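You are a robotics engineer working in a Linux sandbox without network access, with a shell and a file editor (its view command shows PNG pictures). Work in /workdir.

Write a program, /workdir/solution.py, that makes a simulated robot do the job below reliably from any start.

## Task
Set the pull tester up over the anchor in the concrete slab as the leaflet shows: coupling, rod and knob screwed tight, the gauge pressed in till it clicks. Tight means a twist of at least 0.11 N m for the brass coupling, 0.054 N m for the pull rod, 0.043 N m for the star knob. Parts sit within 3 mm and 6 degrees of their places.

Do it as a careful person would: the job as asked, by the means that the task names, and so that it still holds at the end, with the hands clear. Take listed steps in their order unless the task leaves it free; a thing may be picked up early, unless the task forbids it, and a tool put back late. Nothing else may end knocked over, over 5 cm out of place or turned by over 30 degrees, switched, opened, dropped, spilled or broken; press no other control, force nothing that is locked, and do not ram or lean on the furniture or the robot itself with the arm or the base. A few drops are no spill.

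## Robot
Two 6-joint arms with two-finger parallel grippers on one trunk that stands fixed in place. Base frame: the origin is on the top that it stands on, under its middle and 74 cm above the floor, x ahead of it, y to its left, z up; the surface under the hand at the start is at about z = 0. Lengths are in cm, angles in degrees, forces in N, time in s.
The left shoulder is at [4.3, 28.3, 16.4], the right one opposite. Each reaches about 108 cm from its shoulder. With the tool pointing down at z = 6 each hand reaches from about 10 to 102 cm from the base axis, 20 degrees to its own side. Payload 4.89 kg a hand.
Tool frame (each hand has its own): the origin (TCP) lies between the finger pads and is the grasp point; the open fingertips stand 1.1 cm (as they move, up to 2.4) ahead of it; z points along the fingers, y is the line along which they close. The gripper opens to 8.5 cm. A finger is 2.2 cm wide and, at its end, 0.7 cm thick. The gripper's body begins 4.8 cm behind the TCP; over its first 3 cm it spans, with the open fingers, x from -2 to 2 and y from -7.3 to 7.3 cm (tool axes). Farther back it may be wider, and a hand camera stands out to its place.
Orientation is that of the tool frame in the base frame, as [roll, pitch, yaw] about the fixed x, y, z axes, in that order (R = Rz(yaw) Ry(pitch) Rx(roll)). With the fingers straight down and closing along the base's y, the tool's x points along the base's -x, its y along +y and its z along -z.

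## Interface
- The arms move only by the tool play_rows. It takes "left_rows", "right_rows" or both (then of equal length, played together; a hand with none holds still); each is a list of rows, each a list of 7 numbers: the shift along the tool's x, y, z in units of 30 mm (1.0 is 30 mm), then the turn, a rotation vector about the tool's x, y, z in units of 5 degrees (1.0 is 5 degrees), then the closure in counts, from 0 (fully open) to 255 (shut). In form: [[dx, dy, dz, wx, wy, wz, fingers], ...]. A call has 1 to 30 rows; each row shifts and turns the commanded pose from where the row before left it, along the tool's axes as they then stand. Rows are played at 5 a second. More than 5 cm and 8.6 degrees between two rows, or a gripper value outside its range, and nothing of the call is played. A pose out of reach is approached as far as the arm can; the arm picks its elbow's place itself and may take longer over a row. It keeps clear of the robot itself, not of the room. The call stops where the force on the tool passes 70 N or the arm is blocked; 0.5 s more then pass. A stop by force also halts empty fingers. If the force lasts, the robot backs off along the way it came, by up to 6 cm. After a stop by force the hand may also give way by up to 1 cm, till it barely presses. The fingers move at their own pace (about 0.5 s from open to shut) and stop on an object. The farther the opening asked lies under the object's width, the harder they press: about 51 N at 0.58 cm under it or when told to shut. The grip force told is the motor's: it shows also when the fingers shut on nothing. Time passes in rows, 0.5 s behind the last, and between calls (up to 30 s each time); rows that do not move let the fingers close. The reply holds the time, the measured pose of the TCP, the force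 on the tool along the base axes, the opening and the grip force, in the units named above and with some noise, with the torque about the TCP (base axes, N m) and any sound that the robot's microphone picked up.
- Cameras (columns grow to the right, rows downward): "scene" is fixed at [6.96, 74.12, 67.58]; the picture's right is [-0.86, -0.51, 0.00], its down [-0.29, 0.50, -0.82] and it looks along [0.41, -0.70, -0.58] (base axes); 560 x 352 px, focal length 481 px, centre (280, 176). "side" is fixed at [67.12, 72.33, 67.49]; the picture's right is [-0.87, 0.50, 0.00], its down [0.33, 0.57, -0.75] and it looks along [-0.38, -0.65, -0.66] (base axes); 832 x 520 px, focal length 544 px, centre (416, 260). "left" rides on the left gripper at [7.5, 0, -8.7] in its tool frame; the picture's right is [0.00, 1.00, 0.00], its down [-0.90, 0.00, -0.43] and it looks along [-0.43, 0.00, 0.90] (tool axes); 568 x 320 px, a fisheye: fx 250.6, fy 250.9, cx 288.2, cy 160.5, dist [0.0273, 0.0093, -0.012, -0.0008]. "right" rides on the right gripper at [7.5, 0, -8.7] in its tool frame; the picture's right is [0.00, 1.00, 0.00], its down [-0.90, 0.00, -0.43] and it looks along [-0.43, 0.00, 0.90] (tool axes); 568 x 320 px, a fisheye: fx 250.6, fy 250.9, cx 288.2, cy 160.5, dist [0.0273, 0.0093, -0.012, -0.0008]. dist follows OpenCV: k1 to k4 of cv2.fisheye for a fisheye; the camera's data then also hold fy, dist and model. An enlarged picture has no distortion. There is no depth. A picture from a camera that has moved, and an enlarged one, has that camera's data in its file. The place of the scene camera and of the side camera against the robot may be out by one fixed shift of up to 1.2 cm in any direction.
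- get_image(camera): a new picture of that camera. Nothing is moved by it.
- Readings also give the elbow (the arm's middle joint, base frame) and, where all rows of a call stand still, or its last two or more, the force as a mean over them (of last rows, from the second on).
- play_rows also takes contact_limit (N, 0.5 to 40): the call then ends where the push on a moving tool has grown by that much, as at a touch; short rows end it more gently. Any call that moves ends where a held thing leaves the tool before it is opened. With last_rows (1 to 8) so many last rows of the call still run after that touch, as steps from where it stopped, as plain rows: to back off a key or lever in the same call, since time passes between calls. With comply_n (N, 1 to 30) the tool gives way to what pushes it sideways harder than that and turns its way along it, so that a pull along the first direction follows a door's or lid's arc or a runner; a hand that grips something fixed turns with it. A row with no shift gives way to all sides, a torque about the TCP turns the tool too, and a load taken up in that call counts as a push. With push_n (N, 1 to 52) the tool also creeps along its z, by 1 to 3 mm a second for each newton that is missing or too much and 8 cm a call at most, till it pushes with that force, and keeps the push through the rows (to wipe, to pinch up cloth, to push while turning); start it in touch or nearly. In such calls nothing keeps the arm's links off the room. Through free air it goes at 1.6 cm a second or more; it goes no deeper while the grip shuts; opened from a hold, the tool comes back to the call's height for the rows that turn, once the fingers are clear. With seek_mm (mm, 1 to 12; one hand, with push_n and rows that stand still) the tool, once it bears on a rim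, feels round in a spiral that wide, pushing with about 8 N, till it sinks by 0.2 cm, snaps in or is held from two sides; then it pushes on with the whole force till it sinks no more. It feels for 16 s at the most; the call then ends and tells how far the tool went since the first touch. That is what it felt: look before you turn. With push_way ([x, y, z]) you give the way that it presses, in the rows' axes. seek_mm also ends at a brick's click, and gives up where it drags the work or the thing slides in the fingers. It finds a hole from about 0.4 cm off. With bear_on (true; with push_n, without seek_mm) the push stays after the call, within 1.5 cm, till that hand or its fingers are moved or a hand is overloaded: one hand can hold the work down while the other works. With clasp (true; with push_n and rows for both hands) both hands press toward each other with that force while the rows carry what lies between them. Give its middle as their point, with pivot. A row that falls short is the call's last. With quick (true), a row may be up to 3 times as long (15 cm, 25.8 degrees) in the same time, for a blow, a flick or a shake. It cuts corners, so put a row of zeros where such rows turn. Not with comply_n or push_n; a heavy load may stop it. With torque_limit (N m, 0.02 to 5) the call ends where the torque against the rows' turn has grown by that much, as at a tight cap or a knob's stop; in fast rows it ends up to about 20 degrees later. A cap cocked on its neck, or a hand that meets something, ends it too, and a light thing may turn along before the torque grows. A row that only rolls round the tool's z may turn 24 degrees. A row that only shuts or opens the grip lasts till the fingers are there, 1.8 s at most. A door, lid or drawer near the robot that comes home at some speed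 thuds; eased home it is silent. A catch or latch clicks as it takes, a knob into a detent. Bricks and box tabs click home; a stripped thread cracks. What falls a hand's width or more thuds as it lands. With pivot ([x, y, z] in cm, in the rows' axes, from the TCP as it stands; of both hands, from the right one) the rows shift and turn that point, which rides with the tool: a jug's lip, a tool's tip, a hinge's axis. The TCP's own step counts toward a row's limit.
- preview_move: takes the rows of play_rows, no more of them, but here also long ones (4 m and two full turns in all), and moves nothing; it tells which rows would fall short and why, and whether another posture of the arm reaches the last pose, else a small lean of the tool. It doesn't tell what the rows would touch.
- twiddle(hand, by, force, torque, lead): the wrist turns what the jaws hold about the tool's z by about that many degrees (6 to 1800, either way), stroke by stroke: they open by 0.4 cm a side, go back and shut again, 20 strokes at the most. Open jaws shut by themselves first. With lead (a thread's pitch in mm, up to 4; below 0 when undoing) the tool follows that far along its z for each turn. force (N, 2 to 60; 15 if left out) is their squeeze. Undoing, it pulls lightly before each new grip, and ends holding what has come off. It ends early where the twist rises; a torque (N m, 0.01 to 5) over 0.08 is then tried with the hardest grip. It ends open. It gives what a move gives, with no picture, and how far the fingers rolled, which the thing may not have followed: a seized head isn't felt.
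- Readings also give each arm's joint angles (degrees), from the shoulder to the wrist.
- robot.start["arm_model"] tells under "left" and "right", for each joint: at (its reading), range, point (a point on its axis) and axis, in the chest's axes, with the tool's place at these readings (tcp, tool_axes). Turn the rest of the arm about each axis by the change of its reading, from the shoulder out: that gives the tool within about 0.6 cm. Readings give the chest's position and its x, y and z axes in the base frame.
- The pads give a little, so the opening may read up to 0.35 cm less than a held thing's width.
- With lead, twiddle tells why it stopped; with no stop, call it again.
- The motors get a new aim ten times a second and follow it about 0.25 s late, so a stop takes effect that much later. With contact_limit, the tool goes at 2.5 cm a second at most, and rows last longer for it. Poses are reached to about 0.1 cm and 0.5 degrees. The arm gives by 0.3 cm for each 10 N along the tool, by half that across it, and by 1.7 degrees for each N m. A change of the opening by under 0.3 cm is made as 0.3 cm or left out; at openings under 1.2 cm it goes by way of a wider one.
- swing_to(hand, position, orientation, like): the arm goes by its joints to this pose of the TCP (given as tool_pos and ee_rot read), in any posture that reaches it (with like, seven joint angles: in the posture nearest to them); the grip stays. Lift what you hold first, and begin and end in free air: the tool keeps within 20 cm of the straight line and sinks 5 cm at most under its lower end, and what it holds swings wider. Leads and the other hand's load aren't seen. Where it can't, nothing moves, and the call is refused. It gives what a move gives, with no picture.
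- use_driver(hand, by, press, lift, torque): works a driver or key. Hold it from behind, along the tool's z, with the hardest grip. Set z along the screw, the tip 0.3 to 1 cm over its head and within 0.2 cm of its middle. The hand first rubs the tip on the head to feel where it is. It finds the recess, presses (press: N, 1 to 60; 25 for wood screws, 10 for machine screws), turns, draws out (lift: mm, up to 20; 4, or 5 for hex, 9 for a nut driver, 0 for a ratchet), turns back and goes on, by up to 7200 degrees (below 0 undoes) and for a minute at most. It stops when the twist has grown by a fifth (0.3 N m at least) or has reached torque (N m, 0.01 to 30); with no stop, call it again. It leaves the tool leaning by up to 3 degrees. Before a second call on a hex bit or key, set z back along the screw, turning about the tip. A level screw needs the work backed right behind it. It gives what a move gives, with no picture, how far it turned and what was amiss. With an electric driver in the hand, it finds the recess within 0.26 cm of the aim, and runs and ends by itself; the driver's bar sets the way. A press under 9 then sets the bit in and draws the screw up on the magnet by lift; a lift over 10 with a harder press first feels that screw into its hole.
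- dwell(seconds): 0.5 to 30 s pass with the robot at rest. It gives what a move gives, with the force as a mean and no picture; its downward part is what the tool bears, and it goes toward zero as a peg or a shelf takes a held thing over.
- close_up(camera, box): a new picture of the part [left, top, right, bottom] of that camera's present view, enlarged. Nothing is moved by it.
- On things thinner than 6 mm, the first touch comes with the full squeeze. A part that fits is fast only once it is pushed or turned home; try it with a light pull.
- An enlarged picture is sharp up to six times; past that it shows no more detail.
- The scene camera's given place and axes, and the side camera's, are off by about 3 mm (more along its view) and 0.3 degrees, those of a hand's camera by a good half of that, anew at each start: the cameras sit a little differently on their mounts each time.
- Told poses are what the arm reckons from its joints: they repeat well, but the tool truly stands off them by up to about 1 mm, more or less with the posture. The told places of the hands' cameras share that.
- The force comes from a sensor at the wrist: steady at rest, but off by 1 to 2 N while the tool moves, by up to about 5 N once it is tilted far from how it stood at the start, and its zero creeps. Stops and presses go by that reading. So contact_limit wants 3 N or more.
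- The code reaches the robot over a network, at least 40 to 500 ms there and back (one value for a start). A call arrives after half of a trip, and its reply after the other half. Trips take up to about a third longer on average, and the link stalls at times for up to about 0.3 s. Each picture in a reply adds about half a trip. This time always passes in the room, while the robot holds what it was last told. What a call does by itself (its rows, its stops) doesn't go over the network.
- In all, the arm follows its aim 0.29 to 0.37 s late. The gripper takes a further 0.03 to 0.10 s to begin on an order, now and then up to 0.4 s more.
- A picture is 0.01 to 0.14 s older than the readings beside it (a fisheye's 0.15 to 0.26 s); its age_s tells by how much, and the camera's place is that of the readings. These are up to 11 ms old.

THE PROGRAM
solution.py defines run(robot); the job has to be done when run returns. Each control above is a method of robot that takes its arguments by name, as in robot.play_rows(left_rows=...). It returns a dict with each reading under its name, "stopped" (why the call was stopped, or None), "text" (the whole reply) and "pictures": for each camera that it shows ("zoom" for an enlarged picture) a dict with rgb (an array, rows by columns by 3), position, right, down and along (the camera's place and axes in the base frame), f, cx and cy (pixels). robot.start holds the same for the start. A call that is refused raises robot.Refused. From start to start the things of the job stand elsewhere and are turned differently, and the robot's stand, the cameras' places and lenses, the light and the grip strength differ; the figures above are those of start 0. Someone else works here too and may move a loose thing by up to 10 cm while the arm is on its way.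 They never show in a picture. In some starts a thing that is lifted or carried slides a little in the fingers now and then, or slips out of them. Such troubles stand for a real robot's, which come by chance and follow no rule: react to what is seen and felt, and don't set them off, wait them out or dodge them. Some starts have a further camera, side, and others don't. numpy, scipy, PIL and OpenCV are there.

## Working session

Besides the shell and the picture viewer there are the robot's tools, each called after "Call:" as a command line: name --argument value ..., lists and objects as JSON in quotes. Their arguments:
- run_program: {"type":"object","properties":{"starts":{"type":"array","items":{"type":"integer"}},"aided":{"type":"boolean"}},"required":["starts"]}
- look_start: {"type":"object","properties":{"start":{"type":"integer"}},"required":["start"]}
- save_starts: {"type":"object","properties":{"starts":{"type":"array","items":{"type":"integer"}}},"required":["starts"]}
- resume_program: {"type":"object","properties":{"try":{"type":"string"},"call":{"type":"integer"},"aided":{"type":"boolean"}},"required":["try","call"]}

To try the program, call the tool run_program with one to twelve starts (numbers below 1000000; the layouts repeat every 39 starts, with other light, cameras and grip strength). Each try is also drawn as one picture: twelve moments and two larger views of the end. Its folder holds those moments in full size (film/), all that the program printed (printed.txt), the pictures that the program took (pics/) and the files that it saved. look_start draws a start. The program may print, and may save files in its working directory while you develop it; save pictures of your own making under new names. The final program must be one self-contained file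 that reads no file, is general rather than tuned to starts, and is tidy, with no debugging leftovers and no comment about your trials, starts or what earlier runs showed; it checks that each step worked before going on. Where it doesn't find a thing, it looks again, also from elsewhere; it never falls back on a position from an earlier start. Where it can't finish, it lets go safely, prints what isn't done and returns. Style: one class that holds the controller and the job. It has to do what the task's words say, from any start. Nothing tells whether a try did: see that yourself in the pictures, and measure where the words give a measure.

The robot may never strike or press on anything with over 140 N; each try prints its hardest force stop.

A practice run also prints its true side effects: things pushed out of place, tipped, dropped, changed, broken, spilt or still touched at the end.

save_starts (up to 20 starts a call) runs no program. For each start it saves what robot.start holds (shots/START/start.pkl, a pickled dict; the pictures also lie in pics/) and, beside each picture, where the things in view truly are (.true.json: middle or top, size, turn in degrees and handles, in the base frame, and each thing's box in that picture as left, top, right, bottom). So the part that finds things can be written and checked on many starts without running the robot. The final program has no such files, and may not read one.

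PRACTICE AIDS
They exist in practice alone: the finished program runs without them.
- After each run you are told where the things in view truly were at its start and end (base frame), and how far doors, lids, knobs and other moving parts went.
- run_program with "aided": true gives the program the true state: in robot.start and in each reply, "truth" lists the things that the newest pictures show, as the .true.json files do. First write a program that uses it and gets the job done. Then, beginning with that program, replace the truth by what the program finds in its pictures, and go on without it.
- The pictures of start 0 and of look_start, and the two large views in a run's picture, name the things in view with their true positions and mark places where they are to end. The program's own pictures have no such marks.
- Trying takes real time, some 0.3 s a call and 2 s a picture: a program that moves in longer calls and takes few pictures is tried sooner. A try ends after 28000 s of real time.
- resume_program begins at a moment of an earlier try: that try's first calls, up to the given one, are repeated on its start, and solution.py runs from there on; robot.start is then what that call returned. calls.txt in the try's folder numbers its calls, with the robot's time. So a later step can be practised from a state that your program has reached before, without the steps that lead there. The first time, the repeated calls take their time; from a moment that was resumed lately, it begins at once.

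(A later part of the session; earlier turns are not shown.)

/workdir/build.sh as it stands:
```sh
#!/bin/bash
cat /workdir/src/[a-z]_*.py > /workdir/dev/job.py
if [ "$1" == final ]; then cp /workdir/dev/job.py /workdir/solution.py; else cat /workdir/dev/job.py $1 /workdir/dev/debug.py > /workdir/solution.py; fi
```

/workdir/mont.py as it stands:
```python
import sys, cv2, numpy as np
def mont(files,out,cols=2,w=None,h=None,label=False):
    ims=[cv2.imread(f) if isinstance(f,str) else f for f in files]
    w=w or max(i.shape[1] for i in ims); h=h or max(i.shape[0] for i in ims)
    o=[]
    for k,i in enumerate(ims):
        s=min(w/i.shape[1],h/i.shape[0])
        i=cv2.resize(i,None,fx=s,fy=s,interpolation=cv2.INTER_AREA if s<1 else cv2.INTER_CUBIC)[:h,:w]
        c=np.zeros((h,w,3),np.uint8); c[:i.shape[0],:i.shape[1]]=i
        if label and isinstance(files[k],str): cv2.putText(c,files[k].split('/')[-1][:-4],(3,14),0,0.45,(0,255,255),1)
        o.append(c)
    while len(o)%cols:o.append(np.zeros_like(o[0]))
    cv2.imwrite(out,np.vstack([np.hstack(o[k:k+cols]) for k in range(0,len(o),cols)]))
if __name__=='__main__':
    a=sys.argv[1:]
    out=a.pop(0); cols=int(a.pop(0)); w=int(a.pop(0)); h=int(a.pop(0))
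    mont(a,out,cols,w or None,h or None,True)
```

```bash
cd /workdir; cat dev/debug.py dev/core.py dev/show.py dev/p1.py
```

```text
import pickle as _pk, time as _tm, traceback as _tb, os as _os
np.set_printoptions(precision=2, suppress=True, linewidth=200)
_LOG = open('log.txt', 'w'); _V = []; _ST = {}
def _log(*a): print(*a, file=_LOG, flush=True)
def _slim(v): return {k: x for k, x in vars(v).items() if k not in ('light', 'maps', 'known', 'depth', 'levels')}
def _show(x):
    if isinstance(x, np.ndarray) and x.shape == (4, 4): return f'<{x[0,3]:.2f} {x[1,3]:.2f} {x[2,3]:.2f} t{tilt_of(x):.1f} y{bearing_of(x[:3,0]):.1f}>'
    if isinstance(x, Record): return getattr(x, 'kind', None) or ('view' if hasattr(x, 'rgb') else '{' + ' '.join(f'{k}={_show(v)}' for k, v in vars(x).items()) + '}')
    if isinstance(x, (list, tuple)): return '(' + ', '.join(map(_show, x[:3])) + (', ..)' if len(x) > 3 else ')')
    if isinstance(x, np.ndarray): return str(x) if x.size <= 6 else (_show(x[0]) + '..' if x.ndim == 3 else str(x.ravel()[:3]) + '..')
    if isinstance(x, float): return f'{x:.2f}'
    return str(x)[:70]
_D = [0]
def _wrap(name, enter=False):
    f = getattr(PullTesterJob, name, None)
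    if f is None: return
    def g(self, *a, **k):
        head = '  ' * _D[0] + f"{self.state['time']:.0f} {name}({', '.join(map(_show, a[:2]))})"
        if enter: _log(head)
        _D[0] += enter
        try: r = f(self, *a, **k)
        except RuntimeError as e:
            _log(head, '!!', e); raise
        finally: _D[0] -= enter
        th = [x for x in a if isinstance(x, Record) and hasattr(x, 'kind')]
        if not enter or r is not None: _log(head, '->', _show(r), _show(th[0].pose) if th and name in ('examine', 'calibrate_camera') else '')
        return r
    setattr(PullTesterJob, name, g)
_snap = PullTesterJob.snap
def _snap2(self, hand, point, radius):
    v = _snap(self, hand, point, radius); d = _slim(v)
    d['tag'] = ' '.join(f.name for f in _tb.extract_stack()[-6:-1] if f.name not in ('g', 'behold', '<listcomp>'))[-34:]
    d['things'] = [(t.kind, t.pose) for t in self.things]; d['load'] = self.load[hand] and (self.load[hand].kind, self.load[hand].grip); d['time'] = self.state['time']
    d['rgb'] = cv2.imencode('.png', v.rgb, [cv2.IMWRITE_PNG_COMPRESSION, 1])[1]
    _pk.dump(d, _VF); _VF.flush(); _V.append(1); _log('  ' * _D[0] + f'  [{len(_V)-1}] {hand[0]} {length(v.pose[:3,3]-point):.0f}cm {between(v.pose[:3,3]-point, Z):.0f}deg') if radius < 15 else None
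    return v
_VF = open('views.pkl', 'wb'); PullTesterJob.snap = _snap2
class _Spy:
    def __init__(self, robot): self.r, self.n = robot, 0
    def __getattr__(self, name):
        f = getattr(self.r, name)
        if not callable(f) or isinstance(f, type): return f
        def g(**k):
            s = f(**k); self.n += 1
            if name != 'close_up':
                h = k.get('hand') or ('left' if 'left_rows' in k else 'right'); o = {a: b for a, b in k.items() if not a.endswith('rows') and a != 'hand'}
                heard = [l for l in s['text'].split('\n') if 'heard' in l or 'sank' in l or 'felt' in l]
                if o or s['stopped'] or heard:
                    _log('  ' * _D[0] + f"  #{self.n} {name[:4]} {h[0]} {_show(o.get('push_way') and {**o, 'push_way': 1} or o)} p{np.array(s[h+'_tool_pos'])} F{np.array(s.get(h+'_mean force', s[h+'_force']))} w{s[h+'_width']} stop={str(s['stopped'])[:80]} {' '.join(heard)[:200]}")
            return s
        return g
for _n in ('find', 'examine', 'fasten', 'deliver', 'survey', 'pick', 'put', 'tighten', 'press_home', 'recover', 'install', 'seat', 'start_thread', 'review'): _wrap(_n, True)
for _n in ('candidates', 'best_fit', 'calibrate_camera', 'plan', 'check_grip', 'in_place', 'confirm'): _wrap(_n)
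_run = run
def run(robot):
    _run(_Spy(robot)); _log('calls done; cpu', round(_tm.process_time()))
import glob,pickle,sys,time,os,json
sys.path.insert(0,'/workdir'); sys.path.insert(0,'/workdir/dev')
from job import *
from mont import mont
np.set_printoptions(precision=3,suppress=True,linewidth=160)
M=build_models()
def load(run): return pickle.load(open(glob.glob(f'/workdir/runs/{run}*/pics.pkl')[0],'rb'))
def told(p): return frame(np.array([p['right'],p['down'],p['along']]).T,p['position'])
def V(p): return make_view(p,told(p),NOTHING)
def slim(v): return dict({k:x for k,x in vars(v).items() if k not in('light','channels','maps','known','depth','levels')})
def fat(d):
    v=make_view(dict(rgb=d['rgb'],f=d['f'],cx=d['centre'][0]+.5,cy=d['centre'][1]+.5),d['pose'],d['blockers'])
    for k in d:
        if k not in vars(v): setattr(v,k,d[k])
    return v
def draw(view,items,world=NOTHING,crop=None,size=600,gain=1.0):
    """items: (shape,pose)"""
    lo,hi=np.zeros(2),view.size.astype(float)
    if crop is not None:
        c,d=project(view,np.asarray(crop[0],float)); r=crop[1]*view.f/d; lo,hi=c-r,c+r
    s=size/(hi-lo).max()
    A=np.array([[s,0,-lo[0]*s],[0,s,-lo[1]*s]])
    im=cv2.warpAffine(np.ascontiguousarray(view.rgb[:,:,::-1]),A,(size,size),flags=cv2.INTER_CUBIC)
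    if gain!=1: im=(255*(im/255.)**gain).astype(np.uint8)
    for sh,T in items:
        o=outline(sh,T,view,obstacles(view,world,carry(T,sh.middle),sh.radius),max(0.5,3/s))
        for u in (o.pixel-lo)*s: cv2.circle(im,(int(round(u[0]*16)),int(round(u[1]*16))),12,(0,255,0),-1,cv2.LINE_AA,4)
    return im
FLAT=np.eye(6)[:,[0,1,5]]
def rings(shape,pairs,centres=((0,0),),reach=0.12,first=1.0,top=16):
    """per-ring residuals: dr,dz"""
    G={}
    for T,v in pairs:
        pix=v.f/length(carry(T,shape.middle)-v.pose[:3,3])
        o=outline(shape,T,v,NOTHING,1.5)
        if not len(o.at): continue
        gap,st=match(v,o,max(2,reach*pix)); J=pull(v,o,T[:3,3])[:,:3]@T[:3,:3]/pix
        L=carry(inverse(T),o.at); C=np.array(centres,float)
        for l,j,g,s in zip(L,J,gap/pix,st):
            ci=int(np.argmin(length(C-l[:2])-np.where(np.arange(len(C))==0,first,0)))
            d=l[:2]-C[ci]; r=np.hypot(*d)
            G.setdefault((min(ci,1),round(float(r)+0.002,2),round(float(l[2]),2)),[]).append((j[:2]@d/max(r,1e-6),j[2],g,s))
    for k in sorted(sorted(G,key=lambda k:-len(G[k]))[:top]):
        a=np.array(G[k])
        if len(a)<25: continue
        x=np.zeros(2)
        for it in range(8):
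            w=a[:,3]/(1+((a[:,2]-a[:,:2]@x)/0.03)**2)
            x=np.linalg.solve((a[:,:2].T*w)@a[:,:2]+0.3*np.eye(2),(a[:,:2].T*w)@a[:,2])
        print(k,len(a),'-> r %.3f z %.3f'%(k[1]+x[0],k[2]+x[1]),'strength %.2f inl %.2f'%(a[:,3].mean(),np.mean((np.abs(a[:,2]-a[:,:2]@x)<0.03)&(a[:,3]>0))))
def plane(v,T,ur,vr,s,step=1,gain=1.0):
    U,W=np.meshgrid(np.arange(ur[0],ur[1],1/s),np.arange(vr[0],vr[1],1/s))
    im=sample(v.rgb,project(v,carry(T,np.stack([U,W,0*U],-1)))[0])[:,:,::-1]
    im=np.ascontiguousarray((255*(im/255.)**gain).astype(np.uint8)); ov=im.copy()
    for a in np.arange(np.ceil(ur[0]/step)*step,ur[1],step):
        x=int(round((a-ur[0])*s)); cv2.line(ov,(x,0),(x,9999),(0,255,0),1); cv2.putText(im,f'{a:g}',(x+2,10),0,0.35,(0,255,255))
    for a in np.arange(np.ceil(vr[0]/step)*step,vr[1],step):
        y=int(round((a-vr[0])*s)); cv2.line(ov,(0,y),(9999,y),(0,255,0),1); cv2.putText(im,f'{a:g}',(0,y-2),0,0.35,(0,255,255))
    return cv2.addWeighted(im,0.75,ov,0.25,0)
def survey(n):
    D=pickle.load(open(sorted(glob.glob(f'/workdir/runs/*_start{n}/survey.pkl'))[-1],'rb')); return [fat(v) for v in D['views']],D
NAMES={'brass coupling':'coupling','force gauge':'gauge','gauge holder':'rod_holder','hardened washer':'washer','leg and bridge holder':'leg_holder','load cell':'cell','pull rod':'rod','pull tester leaflet':'leaflet','star knob':'knob','tester bridge':'bridge','tester leg':'leg','thrust bearing':'bearing'}
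def truths(n):
    out={}
    for f in glob.glob(f'/workdir/shots/{n}/pics/*.true.json'):
        for t in json.load(open(f))['things']:
            if t['name'] in NAMES: out[(NAMES[t['name']],tuple(t['centre']))]=t
    return [Record(kind=k[0],centre=np.array(k[1]),yaw=t['yaw'],tilt=t['tilt']) for k,t in sorted(out.items())]
def start(n): return pickle.load(open(f'/workdir/shots/{n}/start.pkl','rb'))
def true_pose(t):
    sh=M[t.kind]; yaw=t.yaw+(90 if t.kind in('bridge','rod_holder','leg_holder','leaflet') else 0)
    P=upright(t.centre,yaw)@shift(-sh.middle)
    if t.kind=='bridge': P=shift(-1.35*heading(t.yaw))@P
    return P
def grid(room,step):
    far,right=room[1,0],room[0,1]
    return np.stack(np.meshgrid(np.arange(far-70,far-8,step),np.arange(right+12,right+112,step),[0.]),-1).reshape(-1,3)
def rundir(run): return sorted(glob.glob(f'/workdir/runs/{run}*'))[-1]
def shots(run):
    out=[]; f=open(rundir(run)+'/views.pkl','rb')
    while True:
        try: d=pickle.load(f)
        except EOFError: return out
        out.append(d)
def unpack(d): return fat(dict(d,rgb=cv2.imdecode(d['rgb'],1)))
from core import *
# show.py RUN cols size idx... ; overlay with 'o' as last argument
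S=shots(sys.argv[1]); cols,sz=int(sys.argv[2]),int(sys.argv[3]); over=sys.argv[-1]=='o'; ims=[]
for i in map(int,sys.argv[4:len(sys.argv)-over]):
    v=unpack(S[i]); nxt=next((d for d in S[i+1:] if any(a[1] is not b[1] and (a[1] is None or b[1] is None or not np.array_equal(a[1],b[1])) for a,b in zip(d['things'],S[i]['things']))),S[i])
    items=[(M[k],P) for k,P in nxt['things'] if P is not None and not(v.load and k==v.load[0])]+([(M[v.load[0]],v.tool@v.load[1])] if v.load else [])
    im=draw(v,items if over else [],joined([NOTHING]+[placed(s.solids,P) for s,P in items]),size=sz); cv2.putText(im,f"{i} {v.tag}",(4,14),0,0.45,(0,255,255),1); ims.append(im)
mont(ims,'/workdir/v/a.png',cols,sz,sz)
from core import *
class R: pass
def offline(n):
    """job with survey-found poses for bases and truth-checked poses for parts"""
    rb=R(); rb.start=start(n); J=PullTesterJob(rb); J.floor=0.0; T=truths(n)
    found=pickle.load(open(f'/workdir/v/all{n}.pkl','rb')); legs=[t for t in T if t.kind=='leg']
    for t,(k,P) in zip(J.things,found):
        t.shape=M[k]; tt=[x for x in T if x.kind==k]
        if k=='leg':
            x=legs.pop(); P=true_pose(x) if x.tilt<2 else min([p for kk,p in found if kk=='leg'],key=lambda p:length(carry(p,M['leg'].middle)-x.centre))
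        elif k in PARTS and tt[0].tilt<2: P=true_pose(tt[0]); P[2,3]=round(P[2,3]/0.1)*0.1 if k in BERTHS else 1.4*round(P[2,3]/1.4)
        elif k=='cell' and P[2,2]<0: P=P@about(M[k].middle,turn(X,180))
        t.pose=P
    for k in BERTHS: J.part(k).pose=J.rod_holder.pose@BERTHS[k]
    return J
if __name__=='__main__':
  for n in map(int,sys.argv[1:]):
    J=offline(n); out=f'{n}:'
    for t in [t for k in SEATS for t in J.things if t.kind==k]:
        seat=J.seat_of(t); t0=time.process_time(); p=J.plan_for(t,seat)
        out+=f" {t.kind[:3]}"+(f"({tilt_of(t.pose):.0f})" if tilt_of(t.pose)>2 else '')+(f" {p.hand[0]}{p.cost:.1f}"+(f"L{p.lean}" if p.lean else '')+('' if p.place is seat else f'>{tilt_of(p.place.poses[0]):.0f}') if p else ' NONE')+(f" {time.process_time()-t0:.0f}s" if time.process_time()-t0>4 else '')
        t.pose=seat.poses[0]
    print(out,flush=True)
```

```bash
cd /workdir; ./build.sh; cd dev; (timeout 550 python3 p1.py 0 1 2 3 4 5 6 7 8 9 > /tmp/p1a.txt 2>&1 &  timeout 550 python3 p1.py 10 11 12 13 14 15 16 17 18 19 > /tmp/p1b.txt 2>&1; wait); cat /tmp/p1a.txt /tmp/p1b.txt
```

```text
0: cou l0.4 rod r0.0 leg r0.0 leg r0.1 leg r0.0 bri r0.9 cel(6) r0.3 bea l1.1 was r0.0 kno r0.2 gau r0.1
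10: cou(97) r2.9L90>96 rod r0.0 leg r0.0 leg r0.1 leg r0.1 bri(13) l1.6 cel l0.4 bea r0.8 was r0.0 kno l0.3 gau r0.3
11: cou l0.3 rod r0.0 leg r0.0 leg r0.1 leg r0.0 bri(12) r1.0 cel r0.3 bea l1.1 was r0.0 kno r0.0 gau(178) r5.7L130>90 18s
12: cou r0.0 rod r0.0 leg r0.0 leg r0.1 leg r0.0 bri(9) r0.9 cel l0.5 bea r0.8 was r0.0 kno r0.1 gau r0.1
13: cou r0.2 rod r0.0 leg r0.0 leg r0.1 leg r0.0 bri r0.8 cel l0.6 bea(14) r1.1 was r0.0 kno(53) r2.1L32>0 gau r0.1
14: cou(80) r8.8L58>0 5s rod r0.0 leg r0.0 leg l0.3 leg r0.0 bri r0.9 cel l0.6 bea r0.8 was r0.0 kno r0.1 gau r0.1
15: cou r0.0 rod r0.0 leg r0.0 leg r0.1 leg r0.0 bri(13) r1.0 cel(6) l0.8 bea(15) r2.3 9s was l0.3 kno l0.3 gau r0.1
16: cou r0.0 rod r0.0 leg r0.0 leg r0.1 leg r0.0 bri(16) r1.1 cel(8) r0.3 bea r0.9 was r0.0 kno l0.4 gau(47) r1.9L32 4s
17: cou r0.0 rod r0.0 leg r0.0 leg r0.1 leg r0.3 bri r0.9 cel l0.7 bea r0.8 was r0.0 kno(52) r2.4L32>0 gau r0.1
18: cou r1.0L10>0 rod r0.0 leg r0.0 leg r0.1 leg r0.0 bri r0.8 cel(24) l0.9 bea(39) r4.0L32 8s was l0.3 kno r0.0 gau r0.1
19: cou r0.0 rod r0.0 leg r0.0 leg r0.1 leg r0.0 bri(13) r0.8 cel(5) l0.6 bea l1.2 was r0.0 kno(27) r0.5 gau r0.1
```

Call:
run_program --starts '[3]'

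```text
start 3: the program ran to its end; ended at 2796 s after 1205 calls; force stops 0; side effects: none; picture: runs/017_start3/film.png
truly, at the start (base frame, cm): tester leg middle [19.3, 19.2, 3.2], turned 59.0 degrees; tester leg middle [46.1, 25.7, 3.2], turned -128.0 degrees; tester leg middle [46.5, 13.1, 3.2], turned -9.0 degrees; tester bridge middle [25.0, 38.9, 2.5], turned -116.0 degrees; load cell middle [22.2, -6.8, 2.0], turned 12.0 degrees; thrust bearing middle [49.9, -4.5, 0.6], turned 153.0 degrees; hardened washer middle [33.3, -22.6, 2.5], turned -90.0 degrees; brass coupling middle [50.1, 2.7, 1.7], turned -91.0 degrees; pull rod middle [40.3, -8.4, 7.1], turned -90.0 degrees; star knob middle [47.5, -25.5, 1.6], turned 64.0 degrees; force gauge middle [17.5, -27.1, 2.0], turned 31.0 degrees; pull tester leaflet middle [61.3, 30.3, 13.3], turned -91.0 degrees; gauge holder middle [32.5, -16.0, 1.4], turned -90.0 degrees; leg and bridge holder middle [25.6, 34.8, 1.5], turned -92.0 degrees
truly, at the end (base frame, cm): tester leg middle [37.4, 10.5, 10.2], turned 59.0 degrees; tester leg middle [29.3, 15.2, 10.2], turned -154.0 degrees; tester leg middle [29.3, 5.8, 10.2], turned -60.0 degrees; tester bridge middle [33.3, 10.5, 13.5], turned -90.0 degrees; load cell middle [32.0, 8.0, 16.0], turned -90.0 degrees; thrust bearing middle [32.0, 10.5, 18.0], turned 131.0 degrees; hardened washer middle [32.0, 10.5, 18.7], turned -56.0 degrees; brass coupling middle [32.0, 10.5, 8.5], turned 88.0 degrees; pull rod middle [32.0, 10.5, 14.5], turned 108.0 degrees; star knob middle [32.0, 10.5, 20.4], turned -91.0 degrees; force gauge middle [17.5, -27.1, 2.0], turned 31.0 degrees; gauge holder middle [32.5, -16.0, 1.4], turned -90.0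 degrees
Trying again: the knob was not found.
Trying again: the knob was not found.
Trying again: the knob was not found.
Trying again: the knob was not found.
Trying again: the knob was not found.
Trying again: the knob was not found.
Trying again: the knob was not found.
Trying again: the knob was not found.
Trying again: the knob was not found.
Trying again: the knob was not found.
Trying again: the knob was not found.
Stopped: the knob could not be fitted. Not fitted: knob, gauge.
```

```bash
cd /workdir; cat /tmp/p1a.txt; ls runs | tail -3; head -c 16000 runs/017_start3/log.txt
```

```text
0: cou l0.4 rod r0.0 leg r0.0 leg r0.1 leg r0.0 bri r0.9 cel(6) r0.3 bea l1.1 was r0.0 kno r0.2 gau r0.1
015_start8
016_start11
017_start3
0 survey()
  57 candidates(slab, (view, view, view, ..)) -> {pose=<32.36 10.27 0.00 t0.0 y0.0>.. spot=[32.36 10.27  4.22].. score=[0.53 0.53 0.53]..} 
  57 candidates(rod_holder, (view, view, view, ..)) -> {pose=<32.87 -16.09 0.00 t0.0 y-0.1>.. spot=[ 32.87 -16.09   1.4 ].. score=[0.56 0.55 0.55]..} 
  57 candidates(leg_holder, (view, view, view, ..)) -> {pose=<25.98 34.48 0.00 t0.0 y-2.0>.. spot=[25.98 34.48  1.5 ].. score=[0.44 0.44 0.44]..} 
  57 candidates(leaflet, (view, view, view, ..)) -> {pose=<61.88 30.00 -0.00 t0.0 y-1.1>.. spot=[61.88 30.   13.28].. score=[0.52 0.51 0.5 ]..} 
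    [15] r 20cm 26deg
    [16] r 33cm 27deg
    [17] r 27cm 27deg
    [18] r 33cm 27deg
    [19] r 20cm 9deg
    [20] r 33cm 27deg
  57 calibrate_camera(right, True) -> None 
    [21] l 20cm 27deg
    [22] l 33cm 27deg
    [23] l 20cm 27deg
    [24] l 33cm 27deg
    [25] l 27cm 27deg
    [26] l 33cm 27deg
  96 calibrate_camera(left, False) -> None 
  132 candidates(bridge, (view, view, view, ..)) -> {pose=<23.86 39.35 1.26 t3.7 y-146.3>.. spot=[23.86 39.42  2.41].. score=[0.5  0.49 0.49]..} 
  132 candidates(cell, (view, view, view, ..)) -> {pose=<19.86 -7.32 0.24 t5.8 y11.2>.. spot=[22.21 -6.86  1.85].. score=[0.5 0.5 0.5]..} 
  132 candidates(knob, (view, view, view, ..)) -> {pose=<47.48 -25.52 0.00 t0.0 y4.4>.. spot=[ 47.48 -25.52   1.55].. score=[0.59 0.58 0.58]..} 
  132 candidates(gauge, (view, view, view, ..)) -> {pose=<17.55 -27.07 0.00 t0.0 y-111.9>.. spot=[ 17.55 -27.07   2.  ].. score=[0.53 0.53 0.53]..} 
  132 candidates(coupling, (view, view, view, ..)) -> {pose=<50.08 2.59 0.01 t0.4 y-44.7>.. spot=[50.07  2.58  1.71].. score=[0.56 0.56 0.56]..} 
  132 candidates(bearing, (view, view, view, ..)) -> {pose=<50.12 -4.64 0.29 t10.3 y-149.0>.. spot=[50.02 -4.65  0.75].. score=[0.59 0.59 0.58]..} 
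  132 candidates(leg, (view, view, view, ..)) -> {pose=<19.39 19.16 0.00 t0.0 y126.5>.. spot=[19.39 19.16  3.17].. score=[0.43 0.43 0.43]..} 
  132 candidates(leg, (view, view, view, ..)) -> {pose=<46.01 25.47 0.02 t1.5 y-121.7>.. spot=[46.07 25.53  3.21].. score=[0.42 0.41 0.41]..} 
  132 candidates(leg, (view, view, view, ..)) -> {pose=<46.56 12.93 0.00 t0.0 y-38.5>.. spot=[46.57 12.94  3.21].. score=[0.41 0.41 0.4 ]..} 
  132 find(leg, (view, view, view, ..))
    132 examine(leg)
        [27] l 23cm 27deg
        [28] l 23cm 27deg
      164 best_fit(leg, (<46.01 25.47 0.02 t1.5 y-121.7>, <46.13 25.59 6.37 t178.5 y-121.7>)) -> (<46.11 25.63 -0.12 t0.1 y-118.7>, 0.78) 
    132 examine(leg) -> True <46.11 25.62 -0.12 t0.0 y-118.9>
  164 find(leg, (view, view, view, ..))
    164 examine(leg)
        [29] l 23cm 27deg
        [30] l 23cm 27deg
      172 best_fit(leg, (<46.56 12.93 0.00 t0.0 y-38.5>, <46.57 12.94 6.35 t180.0 y-38.5>)) -> (<46.54 13.06 -0.13 t0.0 y-44.2>, 0.80) 
    164 examine(leg) -> True <46.54 13.06 -0.13 t0.0 y-43.9>
172 install(coupling)
  172 find(coupling)
    172 examine(coupling)
        [31] l 22cm 27deg
        [32] l 23cm 27deg
      178 best_fit(coupling, (<50.08 2.59 0.01 t0.4 y-44.7>, <50.06 2.57 3.41 t179.6 y-44.7>)) -> (<50.12 2.70 -0.11 t0.1 y-43.7>, 0.79) 
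    172 examine(coupling) -> True <50.12 2.70 -0.11 t0.0 y-43.6>
  178 plan(coupling, {poses=<32.01 10.47 6.80 t0.0 y-0.2>.. costs=0.00 entry=1.00 slack=0.85 above=0.00 twist=150}) -> {hand=left grasp=<0.00 0.00 3.15 t180.0 y-165.0> width=2.60 spare=1.30 stand=5.00 lift=[-0. -0.  5.] cost=0.01 lean=0 place={poses=<32.01 10.47 6.80 t0.0 y-0.2>.. costs=0.00 entry=1.00 slack=0.85 above=0.00 twist=150}} 
  178 pick(coupling, {hand=left grasp=<0.00 0.00 3.15 t180.0 y-165.0> width=2.60 spare=1.30 stand=5.00 lift=[-0. -0.  5.] cost=0.01 lean=0 place={poses=<32.01 10.47 6.80 t0.0 y-0.2>.. costs=0.00 entry=1.00 slack=0.85 above=0.00 twist=150}})
      [33] l 17cm 26deg
    183 confirm(coupling, left) -> <50.12 2.66 -0.11 t0.0 y-43.6> 
      #78 play l {'contact_limit': 6} p[50.1   2.8   6.65] F[-0.9 -0.3  0.8] w3.92 stop=None 
      #79 play l {'contact_limit': 5} p[50.14  2.74  3.15] F[-0.37 -0.13  0.1 ] w3.92 stop=None 
      #81 play l {'contact_limit': 15} p[50.1   2.77  5.73] F[-0.7 -0.2 -1.1] w2.59 stop=None 
  196 deliver(left, {poses=<32.01 10.47 6.80 t0.0 y-0.2>.. costs=0.00 entry=1.00 slack=0.85 above=0.00 twist=150})
    196 put(left, {poses=<32.01 10.47 6.80 t0.0 y-0.2>.. costs=0.00 entry=1.00 slack=0.85 above=0.00 twist=150})
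        [34] l 13cm 35deg
      198 check_grip(left) -> (0.86, 0.84, [ 0.   -0.    3.16 -0.41  3.11 -0.  ], ..) 
        #85 play l {'contact_limit': 6} p[31.94 10.53 12.13] F[-0.39  0.55 -1.15] w2.59 stop=None 
        [35] l 13cm 36deg
      201 check_grip(left) -> (0.86, 0.86, [-0.01 -0.02  3.15  0.41 -3.11 -0.  ], ..) 
        #87 play l {'contact_limit': 6} p[32.04 10.66 11.5 ] F[-0.21 -0.19 -0.95] w2.59 stop=None 
        #88 play l {'contact_limit': 6} p[31.95 10.51 11.48] F[-0.1  -0.05 -0.88] w2.59 stop=None 
      205 seat(left, 9.95)
          #89 play l {'contact_limit': 5} p[32.   10.53 10.58] F[ 0.5 -0.6 -2.7] w2.59 stop=stopped in row 6 (left hand): the force on the tool changed by as much as was as 
    196 put(left, {poses=<32.01 10.47 6.80 t0.0 y-0.2>.. costs=0.00 entry=1.00 slack=0.85 above=0.00 twist=150}) -> <32.01 10.47 6.80 t0.0 y-45.2> 
    207 start_thread(left)
    207 start_thread(left) -> (-3.45, 7.77) 
    219 tighten(left, coupling)
        #95 twid l {'by': 1800, 'force': 20, 'torque': 0.22, 'lead': 1.75} p[31.99 10.54  9.99] F[-0.33 -0.14  0.06] w3.92 stop=None 
        #96 twid l {'by': 1800, 'force': 20, 'torque': 0.22, 'lead': 1.75} p[32.08 10.47  9.86] F[0.07 0.01 0.01] w3.97 stop=the twist at the wrist rose to the torque asked for 
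      #98 play l {'contact_limit': 15} p[32.09 10.4  16.44] F[-0.18  0.34 -0.42] w3.97 stop=None 
  324 find(coupling)
    324 examine(coupling)
        [36] l 23cm 27deg
        [37] l 23cm 27deg
      330 best_fit(coupling, (<32.01 10.47 6.80 t0.0 y-0.2>, <32.01 10.47 10.20 t180.0 y-0.2>)) -> (<32.01 10.45 6.71 t0.0 y-0.4>, 0.82) 
    324 examine(coupling) -> True <32.01 10.45 6.71 t0.0 y0.8>
330 install(rod)
  330 find(rod)
    330 examine(rod)
        [38] l 24cm 27deg
        [39] l 24cm 27deg
      336 best_fit(rod, (<40.38 -8.46 1.80 t0.0 y-0.2>, <40.38 -8.46 12.45 t180.0 y-0.2>)) -> (<40.32 -8.41 1.73 t0.2 y-1.0>, 0.68) 
    330 examine(rod) -> True <40.33 -8.42 1.75 t0.0 y-0.3>
  336 plan(rod, {poses=<32.01 10.47 9.20 t0.0 y-0.2>.. costs=0.00 entry=1.00 slack=1.15 above=0.00 twist=150}) -> {hand=left grasp=<0.00 0.00 8.98 t180.0 y135.0> width=1.16 spare=1.30 stand=6.50 lift=[ 0. -0.  5.] cost=0.02 lean=0 place={poses=<32.01 10.47 9.20 t0.0 y-0.2>.. costs=0.00 entry=1.00 slack=1.15 above=0.00 twist=150}} 
  336 pick(rod, {hand=left grasp=<0.00 0.00 8.98 t180.0 y135.0> width=1.16 spare=1.30 stand=6.50 lift=[ 0. -0.  5.] cost=0.02 lean=0 place={poses=<32.01 10.47 9.20 t0.0 y-0.2>.. costs=0.00 entry=1.00 slack=1.15 above=0.00 twist=150}})
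      [40] l 21cm 21deg
    339 confirm(rod, left) -> <40.31 -8.45 1.75 t0.0 y-0.3> 
      #111 play l {'contact_limit': 6} p[40.32 -8.34 14.29] F[-0.1  0.7  0.2] w2.43 stop=None 
      #112 play l {'contact_limit': 5} p[40.24 -8.35 10.92] F[-0.45  0.13  0.23] w2.43 stop=None 
      #114 play l {'contact_limit': 15} p[40.22 -8.3  13.39] F[ 0.   0.  -0.9] w1.15 stop=None 
  352 deliver(left, {poses=<32.01 10.47 9.20 t0.0 y-0.2>.. costs=0.00 entry=1.00 slack=1.15 above=0.00 twist=150})
    352 put(left, {poses=<32.01 10.47 9.20 t0.0 y-0.2>.. costs=0.00 entry=1.00 slack=1.15 above=0.00 twist=150})
        [41] l 15cm 31deg
      355 check_grip(left) -> (0.71, 0.71, [-0.06  0.    9.06  1.2   2.9  -0.  ], ..) 
        #118 play l {'contact_limit': 6} p[31.98 10.55 20.39] F[ 0.29  0.06 -0.89] w1.15 stop=None 
        [42] l 15cm 31deg
      358 check_grip(left) -> (0.72, 0.72, [-0.03 -0.    9.06 -1.2  -2.9   0.  ], ..) 
        #120 play l {'contact_limit': 6} p[31.95 10.56 19.94] F[ 0.1   0.26 -0.83] w1.15 stop=None 
        #121 play l {'contact_limit': 6} p[31.97 10.62 19.78] F[-0.13 -0.05 -0.51] w1.15 stop=None 
      362 seat(left, 18.26)
          #122 play l {'contact_limit': 5} p[31.97 10.56 19.26] F[-0.7 -0.2  1. ] w1.15 stop=stopped in row 4 (left hand): the force on the tool changed by as much as was as 
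    352 put(left, {poses=<32.01 10.47 9.20 t0.0 y-0.2>.. costs=0.00 entry=1.00 slack=1.15 above=0.00 twist=150}) -> <32.01 10.47 9.20 t0.0 y14.8> 
    364 start_thread(left)
    364 start_thread(left) -> (-2.11, 6.40) 
    375 tighten(left, rod)
        #128 twid l {'by': 1800, 'force': 20, 'torque': 0.12, 'lead': 1.75} p[31.97 10.5  18.77] F[-0.09  0.32 -0.15] w1.84 stop=None 
        #129 twid l {'by': 1800, 'force': 20, 'torque': 0.12, 'lead': 1.75} p[31.99 10.55 18.32] F[-0.32 -0.29 -0.21] w1.84 stop=None 
        #130 twid l {'by': 1800, 'force': 20, 'torque': 0.12, 'lead': 1.75} p[31.98 10.54 18.26] F[ 0.29 -0.04  0.14] w1.84 stop=the twist at the wrist rose to the torque asked for 
      #132 play l {'contact_limit': 15} p[31.95 10.56 26.25] F[-0.17  0.31 -0.15] w1.84 stop=None 
  524 find(rod)
    524 examine(rod)
        [43] l 24cm 27deg
        [44] l 24cm 27deg
      529 best_fit(rod, (<32.01 10.47 9.20 t0.0 y-0.2>, <32.01 10.47 19.85 t180.0 y-0.2>)) -> (<32.00 10.47 9.09 t0.1 y0.1>, 0.71) 
    524 examine(rod) -> True <32.00 10.48 9.09 t0.0 y0.2>
529 install(leg)
  529 find(leg)
    529 examine(leg)
        [45] l 23cm 27deg
        [46] l 23cm 27deg
      537 best_fit(leg, (<19.39 19.16 0.00 t0.0 y126.5>, <19.39 19.16 6.35 t180.0 y126.5>)) -> (<19.30 19.13 -0.16 t0.1 y134.3>, 0.78) 
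    529 examine(leg) -> True <19.30 19.12 -0.16 t0.0 y134.8>
  537 plan(leg, {poses=<37.41 10.46 7.00 t0.0 y-0.2>.. costs=0.00 entry=1.45 slack=0.40 above=0.00 twist=0}) -> {hand=left grasp=<0.00 0.00 4.95 t180.0 y15.0> width=1.80 spare=1.30 stand=5.00 lift=[ 0. -0.  5.] cost=0.40 lean=0 place={poses=<37.41 10.46 7.00 t0.0 y-0.2>.. costs=0.00 entry=1.45 slack=0.40 above=0.00 twist=0}} 
  537 pick(leg, {hand=left grasp=<0.00 0.00 4.95 t180.0 y15.0> width=1.80 spare=1.30 stand=5.00 lift=[ 0. -0.  5.] cost=0.40 lean=0 place={poses=<37.41 10.46 7.00 t0.0 y-0.2>.. costs=0.00 entry=1.45 slack=0.40 above=0.00 twist=0}})
      [47] l 18cm 26deg
    544 confirm(leg, left) -> <19.29 19.11 -0.16 t0.0 y134.8> 
      #145 play l {'contact_limit': 6} p[19.27 19.2   8.38] F[-0.3 -0.2  0.8] w3.04 stop=None 
      #146 play l {'contact_limit': 5} p[19.29 19.18  4.85] F[-0.08  0.18  0.13] w3.04 stop=None 
      #148 play l {'contact_limit': 15} p[19.26 19.16  7.37] F[ 0.4 -0.4 -0.8] w1.79 stop=None 
  556 deliver(left, {poses=<37.41 10.46 7.00 t0.0 y-0.2>.. costs=0.00 entry=1.45 slack=0.40 above=0.00 twist=0})
    556 put(left, {poses=<37.41 10.46 7.00 t0.0 y-0.2>.. costs=0.00 entry=1.45 slack=0.40 above=0.00 twist=0})
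        [48] l 13cm 35deg
      560 check_grip(left) -> (0.70, 0.70, [ 0.01  0.    4.89  3.12  0.41 -0.  ], ..) 
        #152 play l {'contact_limit': 6} p[37.35 10.49 14.51] F[-0.06 -0.11 -0.16] w1.79 stop=None 
        [49] l 13cm 36deg
      563 check_grip(left) -> (0.74, 0.74, [ 0.   -0.    4.88 -3.11 -0.41  0.01], ..) 
        #154 play l {'contact_limit': 6} p[37.4  10.61 13.93] F[-0.1   0.18  0.07] w1.79 stop=None 
        #155 play l {'contact_limit': 6} p[37.35 10.58 13.84] F[-0.05  0.13 -0.25] w1.79 stop=None 
      567 seat(left, 11.88)
          #156 play l {'contact_limit': 5} p[37.39 10.53 11.9 ] F[-0.84  0.61  4.01] w1.79 stop=None 
    556 put(left, {poses=<37.41 10.46 7.00 t0.0 y-0.2>.. costs=0.00 entry=1.45 slack=0.40 above=0.00 twist=0}) -> <37.41 10.46 7.00 t0.0 y134.8> 
      #159 play l {'contact_limit': 15} p[37.32 10.53 21.85] F[-0.34 -0.13  0.1 ] w2.64 stop=None 
  581 find(leg)
    581 examine(leg)
        [50] l 23cm 27deg
        [51] l 23cm 27deg
      586 best_fit(leg, (<37.41 10.46 7.00 t0.0 y134.8>, <37.41 10.46 13.35 t180.0 y134.8>)) -> (<37.39 10.46 6.86 t0.2 y135.0>, 0.81) 
    581 examine(leg) -> True <37.39 10.45 6.86 t0.0 y135.0>
586 install(leg)
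  586 find(leg)
    586 examine(leg)
        [52] l 23cm 27deg
        [53] l 23cm 27deg
      593 best_fit(leg, (<46.11 25.62 -0.12 t0.0 y-118.9>, <46.11 25.62 6.23 t180.0 y-118.9>)) -> (<46.13 25.60 -0.12 t0.1 y-121.3>, 0.77) 
    586 examine(leg) -> True <46.12 25.60 -0.12 t0.0 y-121.4>
  593 plan(leg, {poses=<29.32 15.16 7.00 t0.0 y-0.2>.. costs=0.00 entry=1.45 slack=0.40 above=0.00 twist=0}) -> {hand=left grasp=<0.00 0.00 5.30 t180.0 y-60.0> width=1.80 spare=1.30 stand=5.00 lift=[-0. -0.  5.] cost=0.03 lean=0 place={poses=<29.32 15.16 7.00 t0.0 y-0.2>.. costs=0.00 entry=1.45 slack=0.40 above=0.00 twist=0}} 
  593 pick(leg, {hand=left grasp=<0.00 0.00 5.30 t180.0 y-60.0> width=1.80 spare=1.30 stand=5.00 lift=[-0. -0.  5.] cost=0.03 lean=0 place={poses=<29.32 15.16 7.00 t0.0 y-0.2>.. costs=0.00 entry=1.45 slack=0.40 above=0.00 twist=0}})
      [54] l 18cm 25deg
    596 confirm(leg, left) -> <46.15 25.59 -0.12 t0.0 y-121.4> 
      #172 play l {'contact_limit': 6} p[46.1  25.63  8.82] F[ 0.4 -0.7  0.2] w3.04 stop=None 
      #173 play l {'contact_limit': 5} p[46.14 25.63  5.3 ] F[0.01 0.09 0.47] w3.04 stop=None 
      #175 play l {'contact_limit': 15} p[46.11 25.62  7.77] F[ 0.3 -0.2 -0.1] w1.76 stop=None 
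  608 deliver(left, {poses=<29.32 15.16 7.00 t0.0 y-0.2>.. costs=0.00 entry=1.45 slack=0.40 above=0.00 twist=0})
    608 put(left, {poses=<29.32 15.16 7.00 t0.0 y-0.2>.. costs=0.00 entry=1.45 slack=0.40 above=0.00 twist=0})
        [55] l 14cm 34deg
      611 check_grip(left) -> (0.69, 0.71, [ 0.    0.    5.32 -2.72  1.57 -0.  ], ..) 
        #179 play l {'contact_limit': 6} p[29.31 15.2  14.92] F[0.15 0.05 0.08] w1.76 stop=None 
        [56] l 14cm 34deg
      614 check_grip(left) -> (0.72, 0.73, [ 0.01  0.01  5.31  2.72 -1.56 -0.01], ..) 
        #181 play l {'contact_limit': 6} p[29.3  15.22 14.31] F[0.13 0.2  0.02] w1.76 stop=None 
        #182 play l {'contact_limit': 6} p[29.29 15.33 14.32] F[0.03 0.03 0.13] w1.76 stop=None 
      618 seat(left, 12.31)
          #183 play l {'contact_limit': 5} p[29.32 15.26 13.51] F[ 0.  -0.4 -0.5] w1.76 stop=stopped in row 6 (left hand): the force on the tool changed by as much as was as 
          #184 play l {'push_n': 10, 'seek_mm': 3, 'push_way': 1} p[29.23 15.21 12.35] F[ 0.48 -0.51  6.45] w1.76 stop=stopped in row 4 (left hand): it sank and bears again, or is held from two sides stopped in row 4 (left hand): it sank and bears again, or is held from two sides; the commanded pose is now the measured one
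          #185 play l {'contact_limit': 5} p[29.23 15.21 12.35] F[-0.1 -0.1  1.1] w1.76 stop=stopped in row 3 (left hand): the force on the tool changed by as much as was as 
    608 put(left, {poses=<29.32 15.16 7.00 t0.0 y-0.2>.. costs=0.00 entry=1.45 slack=0.40 above=0.00 twist=0}) -> <29.32 15.16 7.00 t0.0 y-150.2> 
      #188 play l {'contact_limit': 15} p[29.11 15.03 22.31] F[-0.02  0.16  0.08] w2.64 stop=None 
  648 find(leg)
    648 examine(leg)
        [57] l 23cm 27deg
        [58] l 23cm 27deg
      654 best_fit(leg, (<29.32 15.16 7.00 t0.0 y-150.2>, <29.32 15.16 13.35 t180.0 y-150.2>)) -> (<29.33 15.14 6.79 t0.2 y-145.5>, 0.78) 
    648 examine(leg) -> True <29.35 15.14 6.79 t0.0 y-145.3>
654 install(leg)
  654 find(leg)
    654 examine(leg)
        [59] l 23cm 27deg
        [60] l 23cm 27deg
      660 best_fit(leg, (<46.54 13.06 -0.13 t0.0 y-43.9>, <46.54 13.06 6.22 t180.0 y-43.9>)) -> (<46.58 13.02 -0.16 t0.2 y-40.2>, 0.76) 
    654 examine(leg) -> True <46.59 13.02 -0.15 t0.0 y-39.4>
  660 plan(leg, {poses=<29.30 5.80 7.00 t0.0 y-0.2>.. costs=0.00 entry=1.45 slack=0.40 above=0.00 twist=0}) -> {hand=left grasp=<0.00 0.00 5.30 t180.0 y-165.0> width=1.80 spare=1.30 stand=5.00 lift=[0. 0. 5.] cost=0.11 lean=0 place={poses=<29.30 5.80 7.00 t0.0 y-0.2>.. costs=0.00 entry=1.45 slack=0.40 above=0.00 twist=0}} 
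  660 pick(leg, {hand=left grasp=<0.00 0.00 5.30 t180.0 y-165.0> width=1.80 spare=1.30 stand=5.00 lift=[0. 0. 5.] cost=0.11 lean=0 place={poses=<29.30 5.80 7.00 t
```

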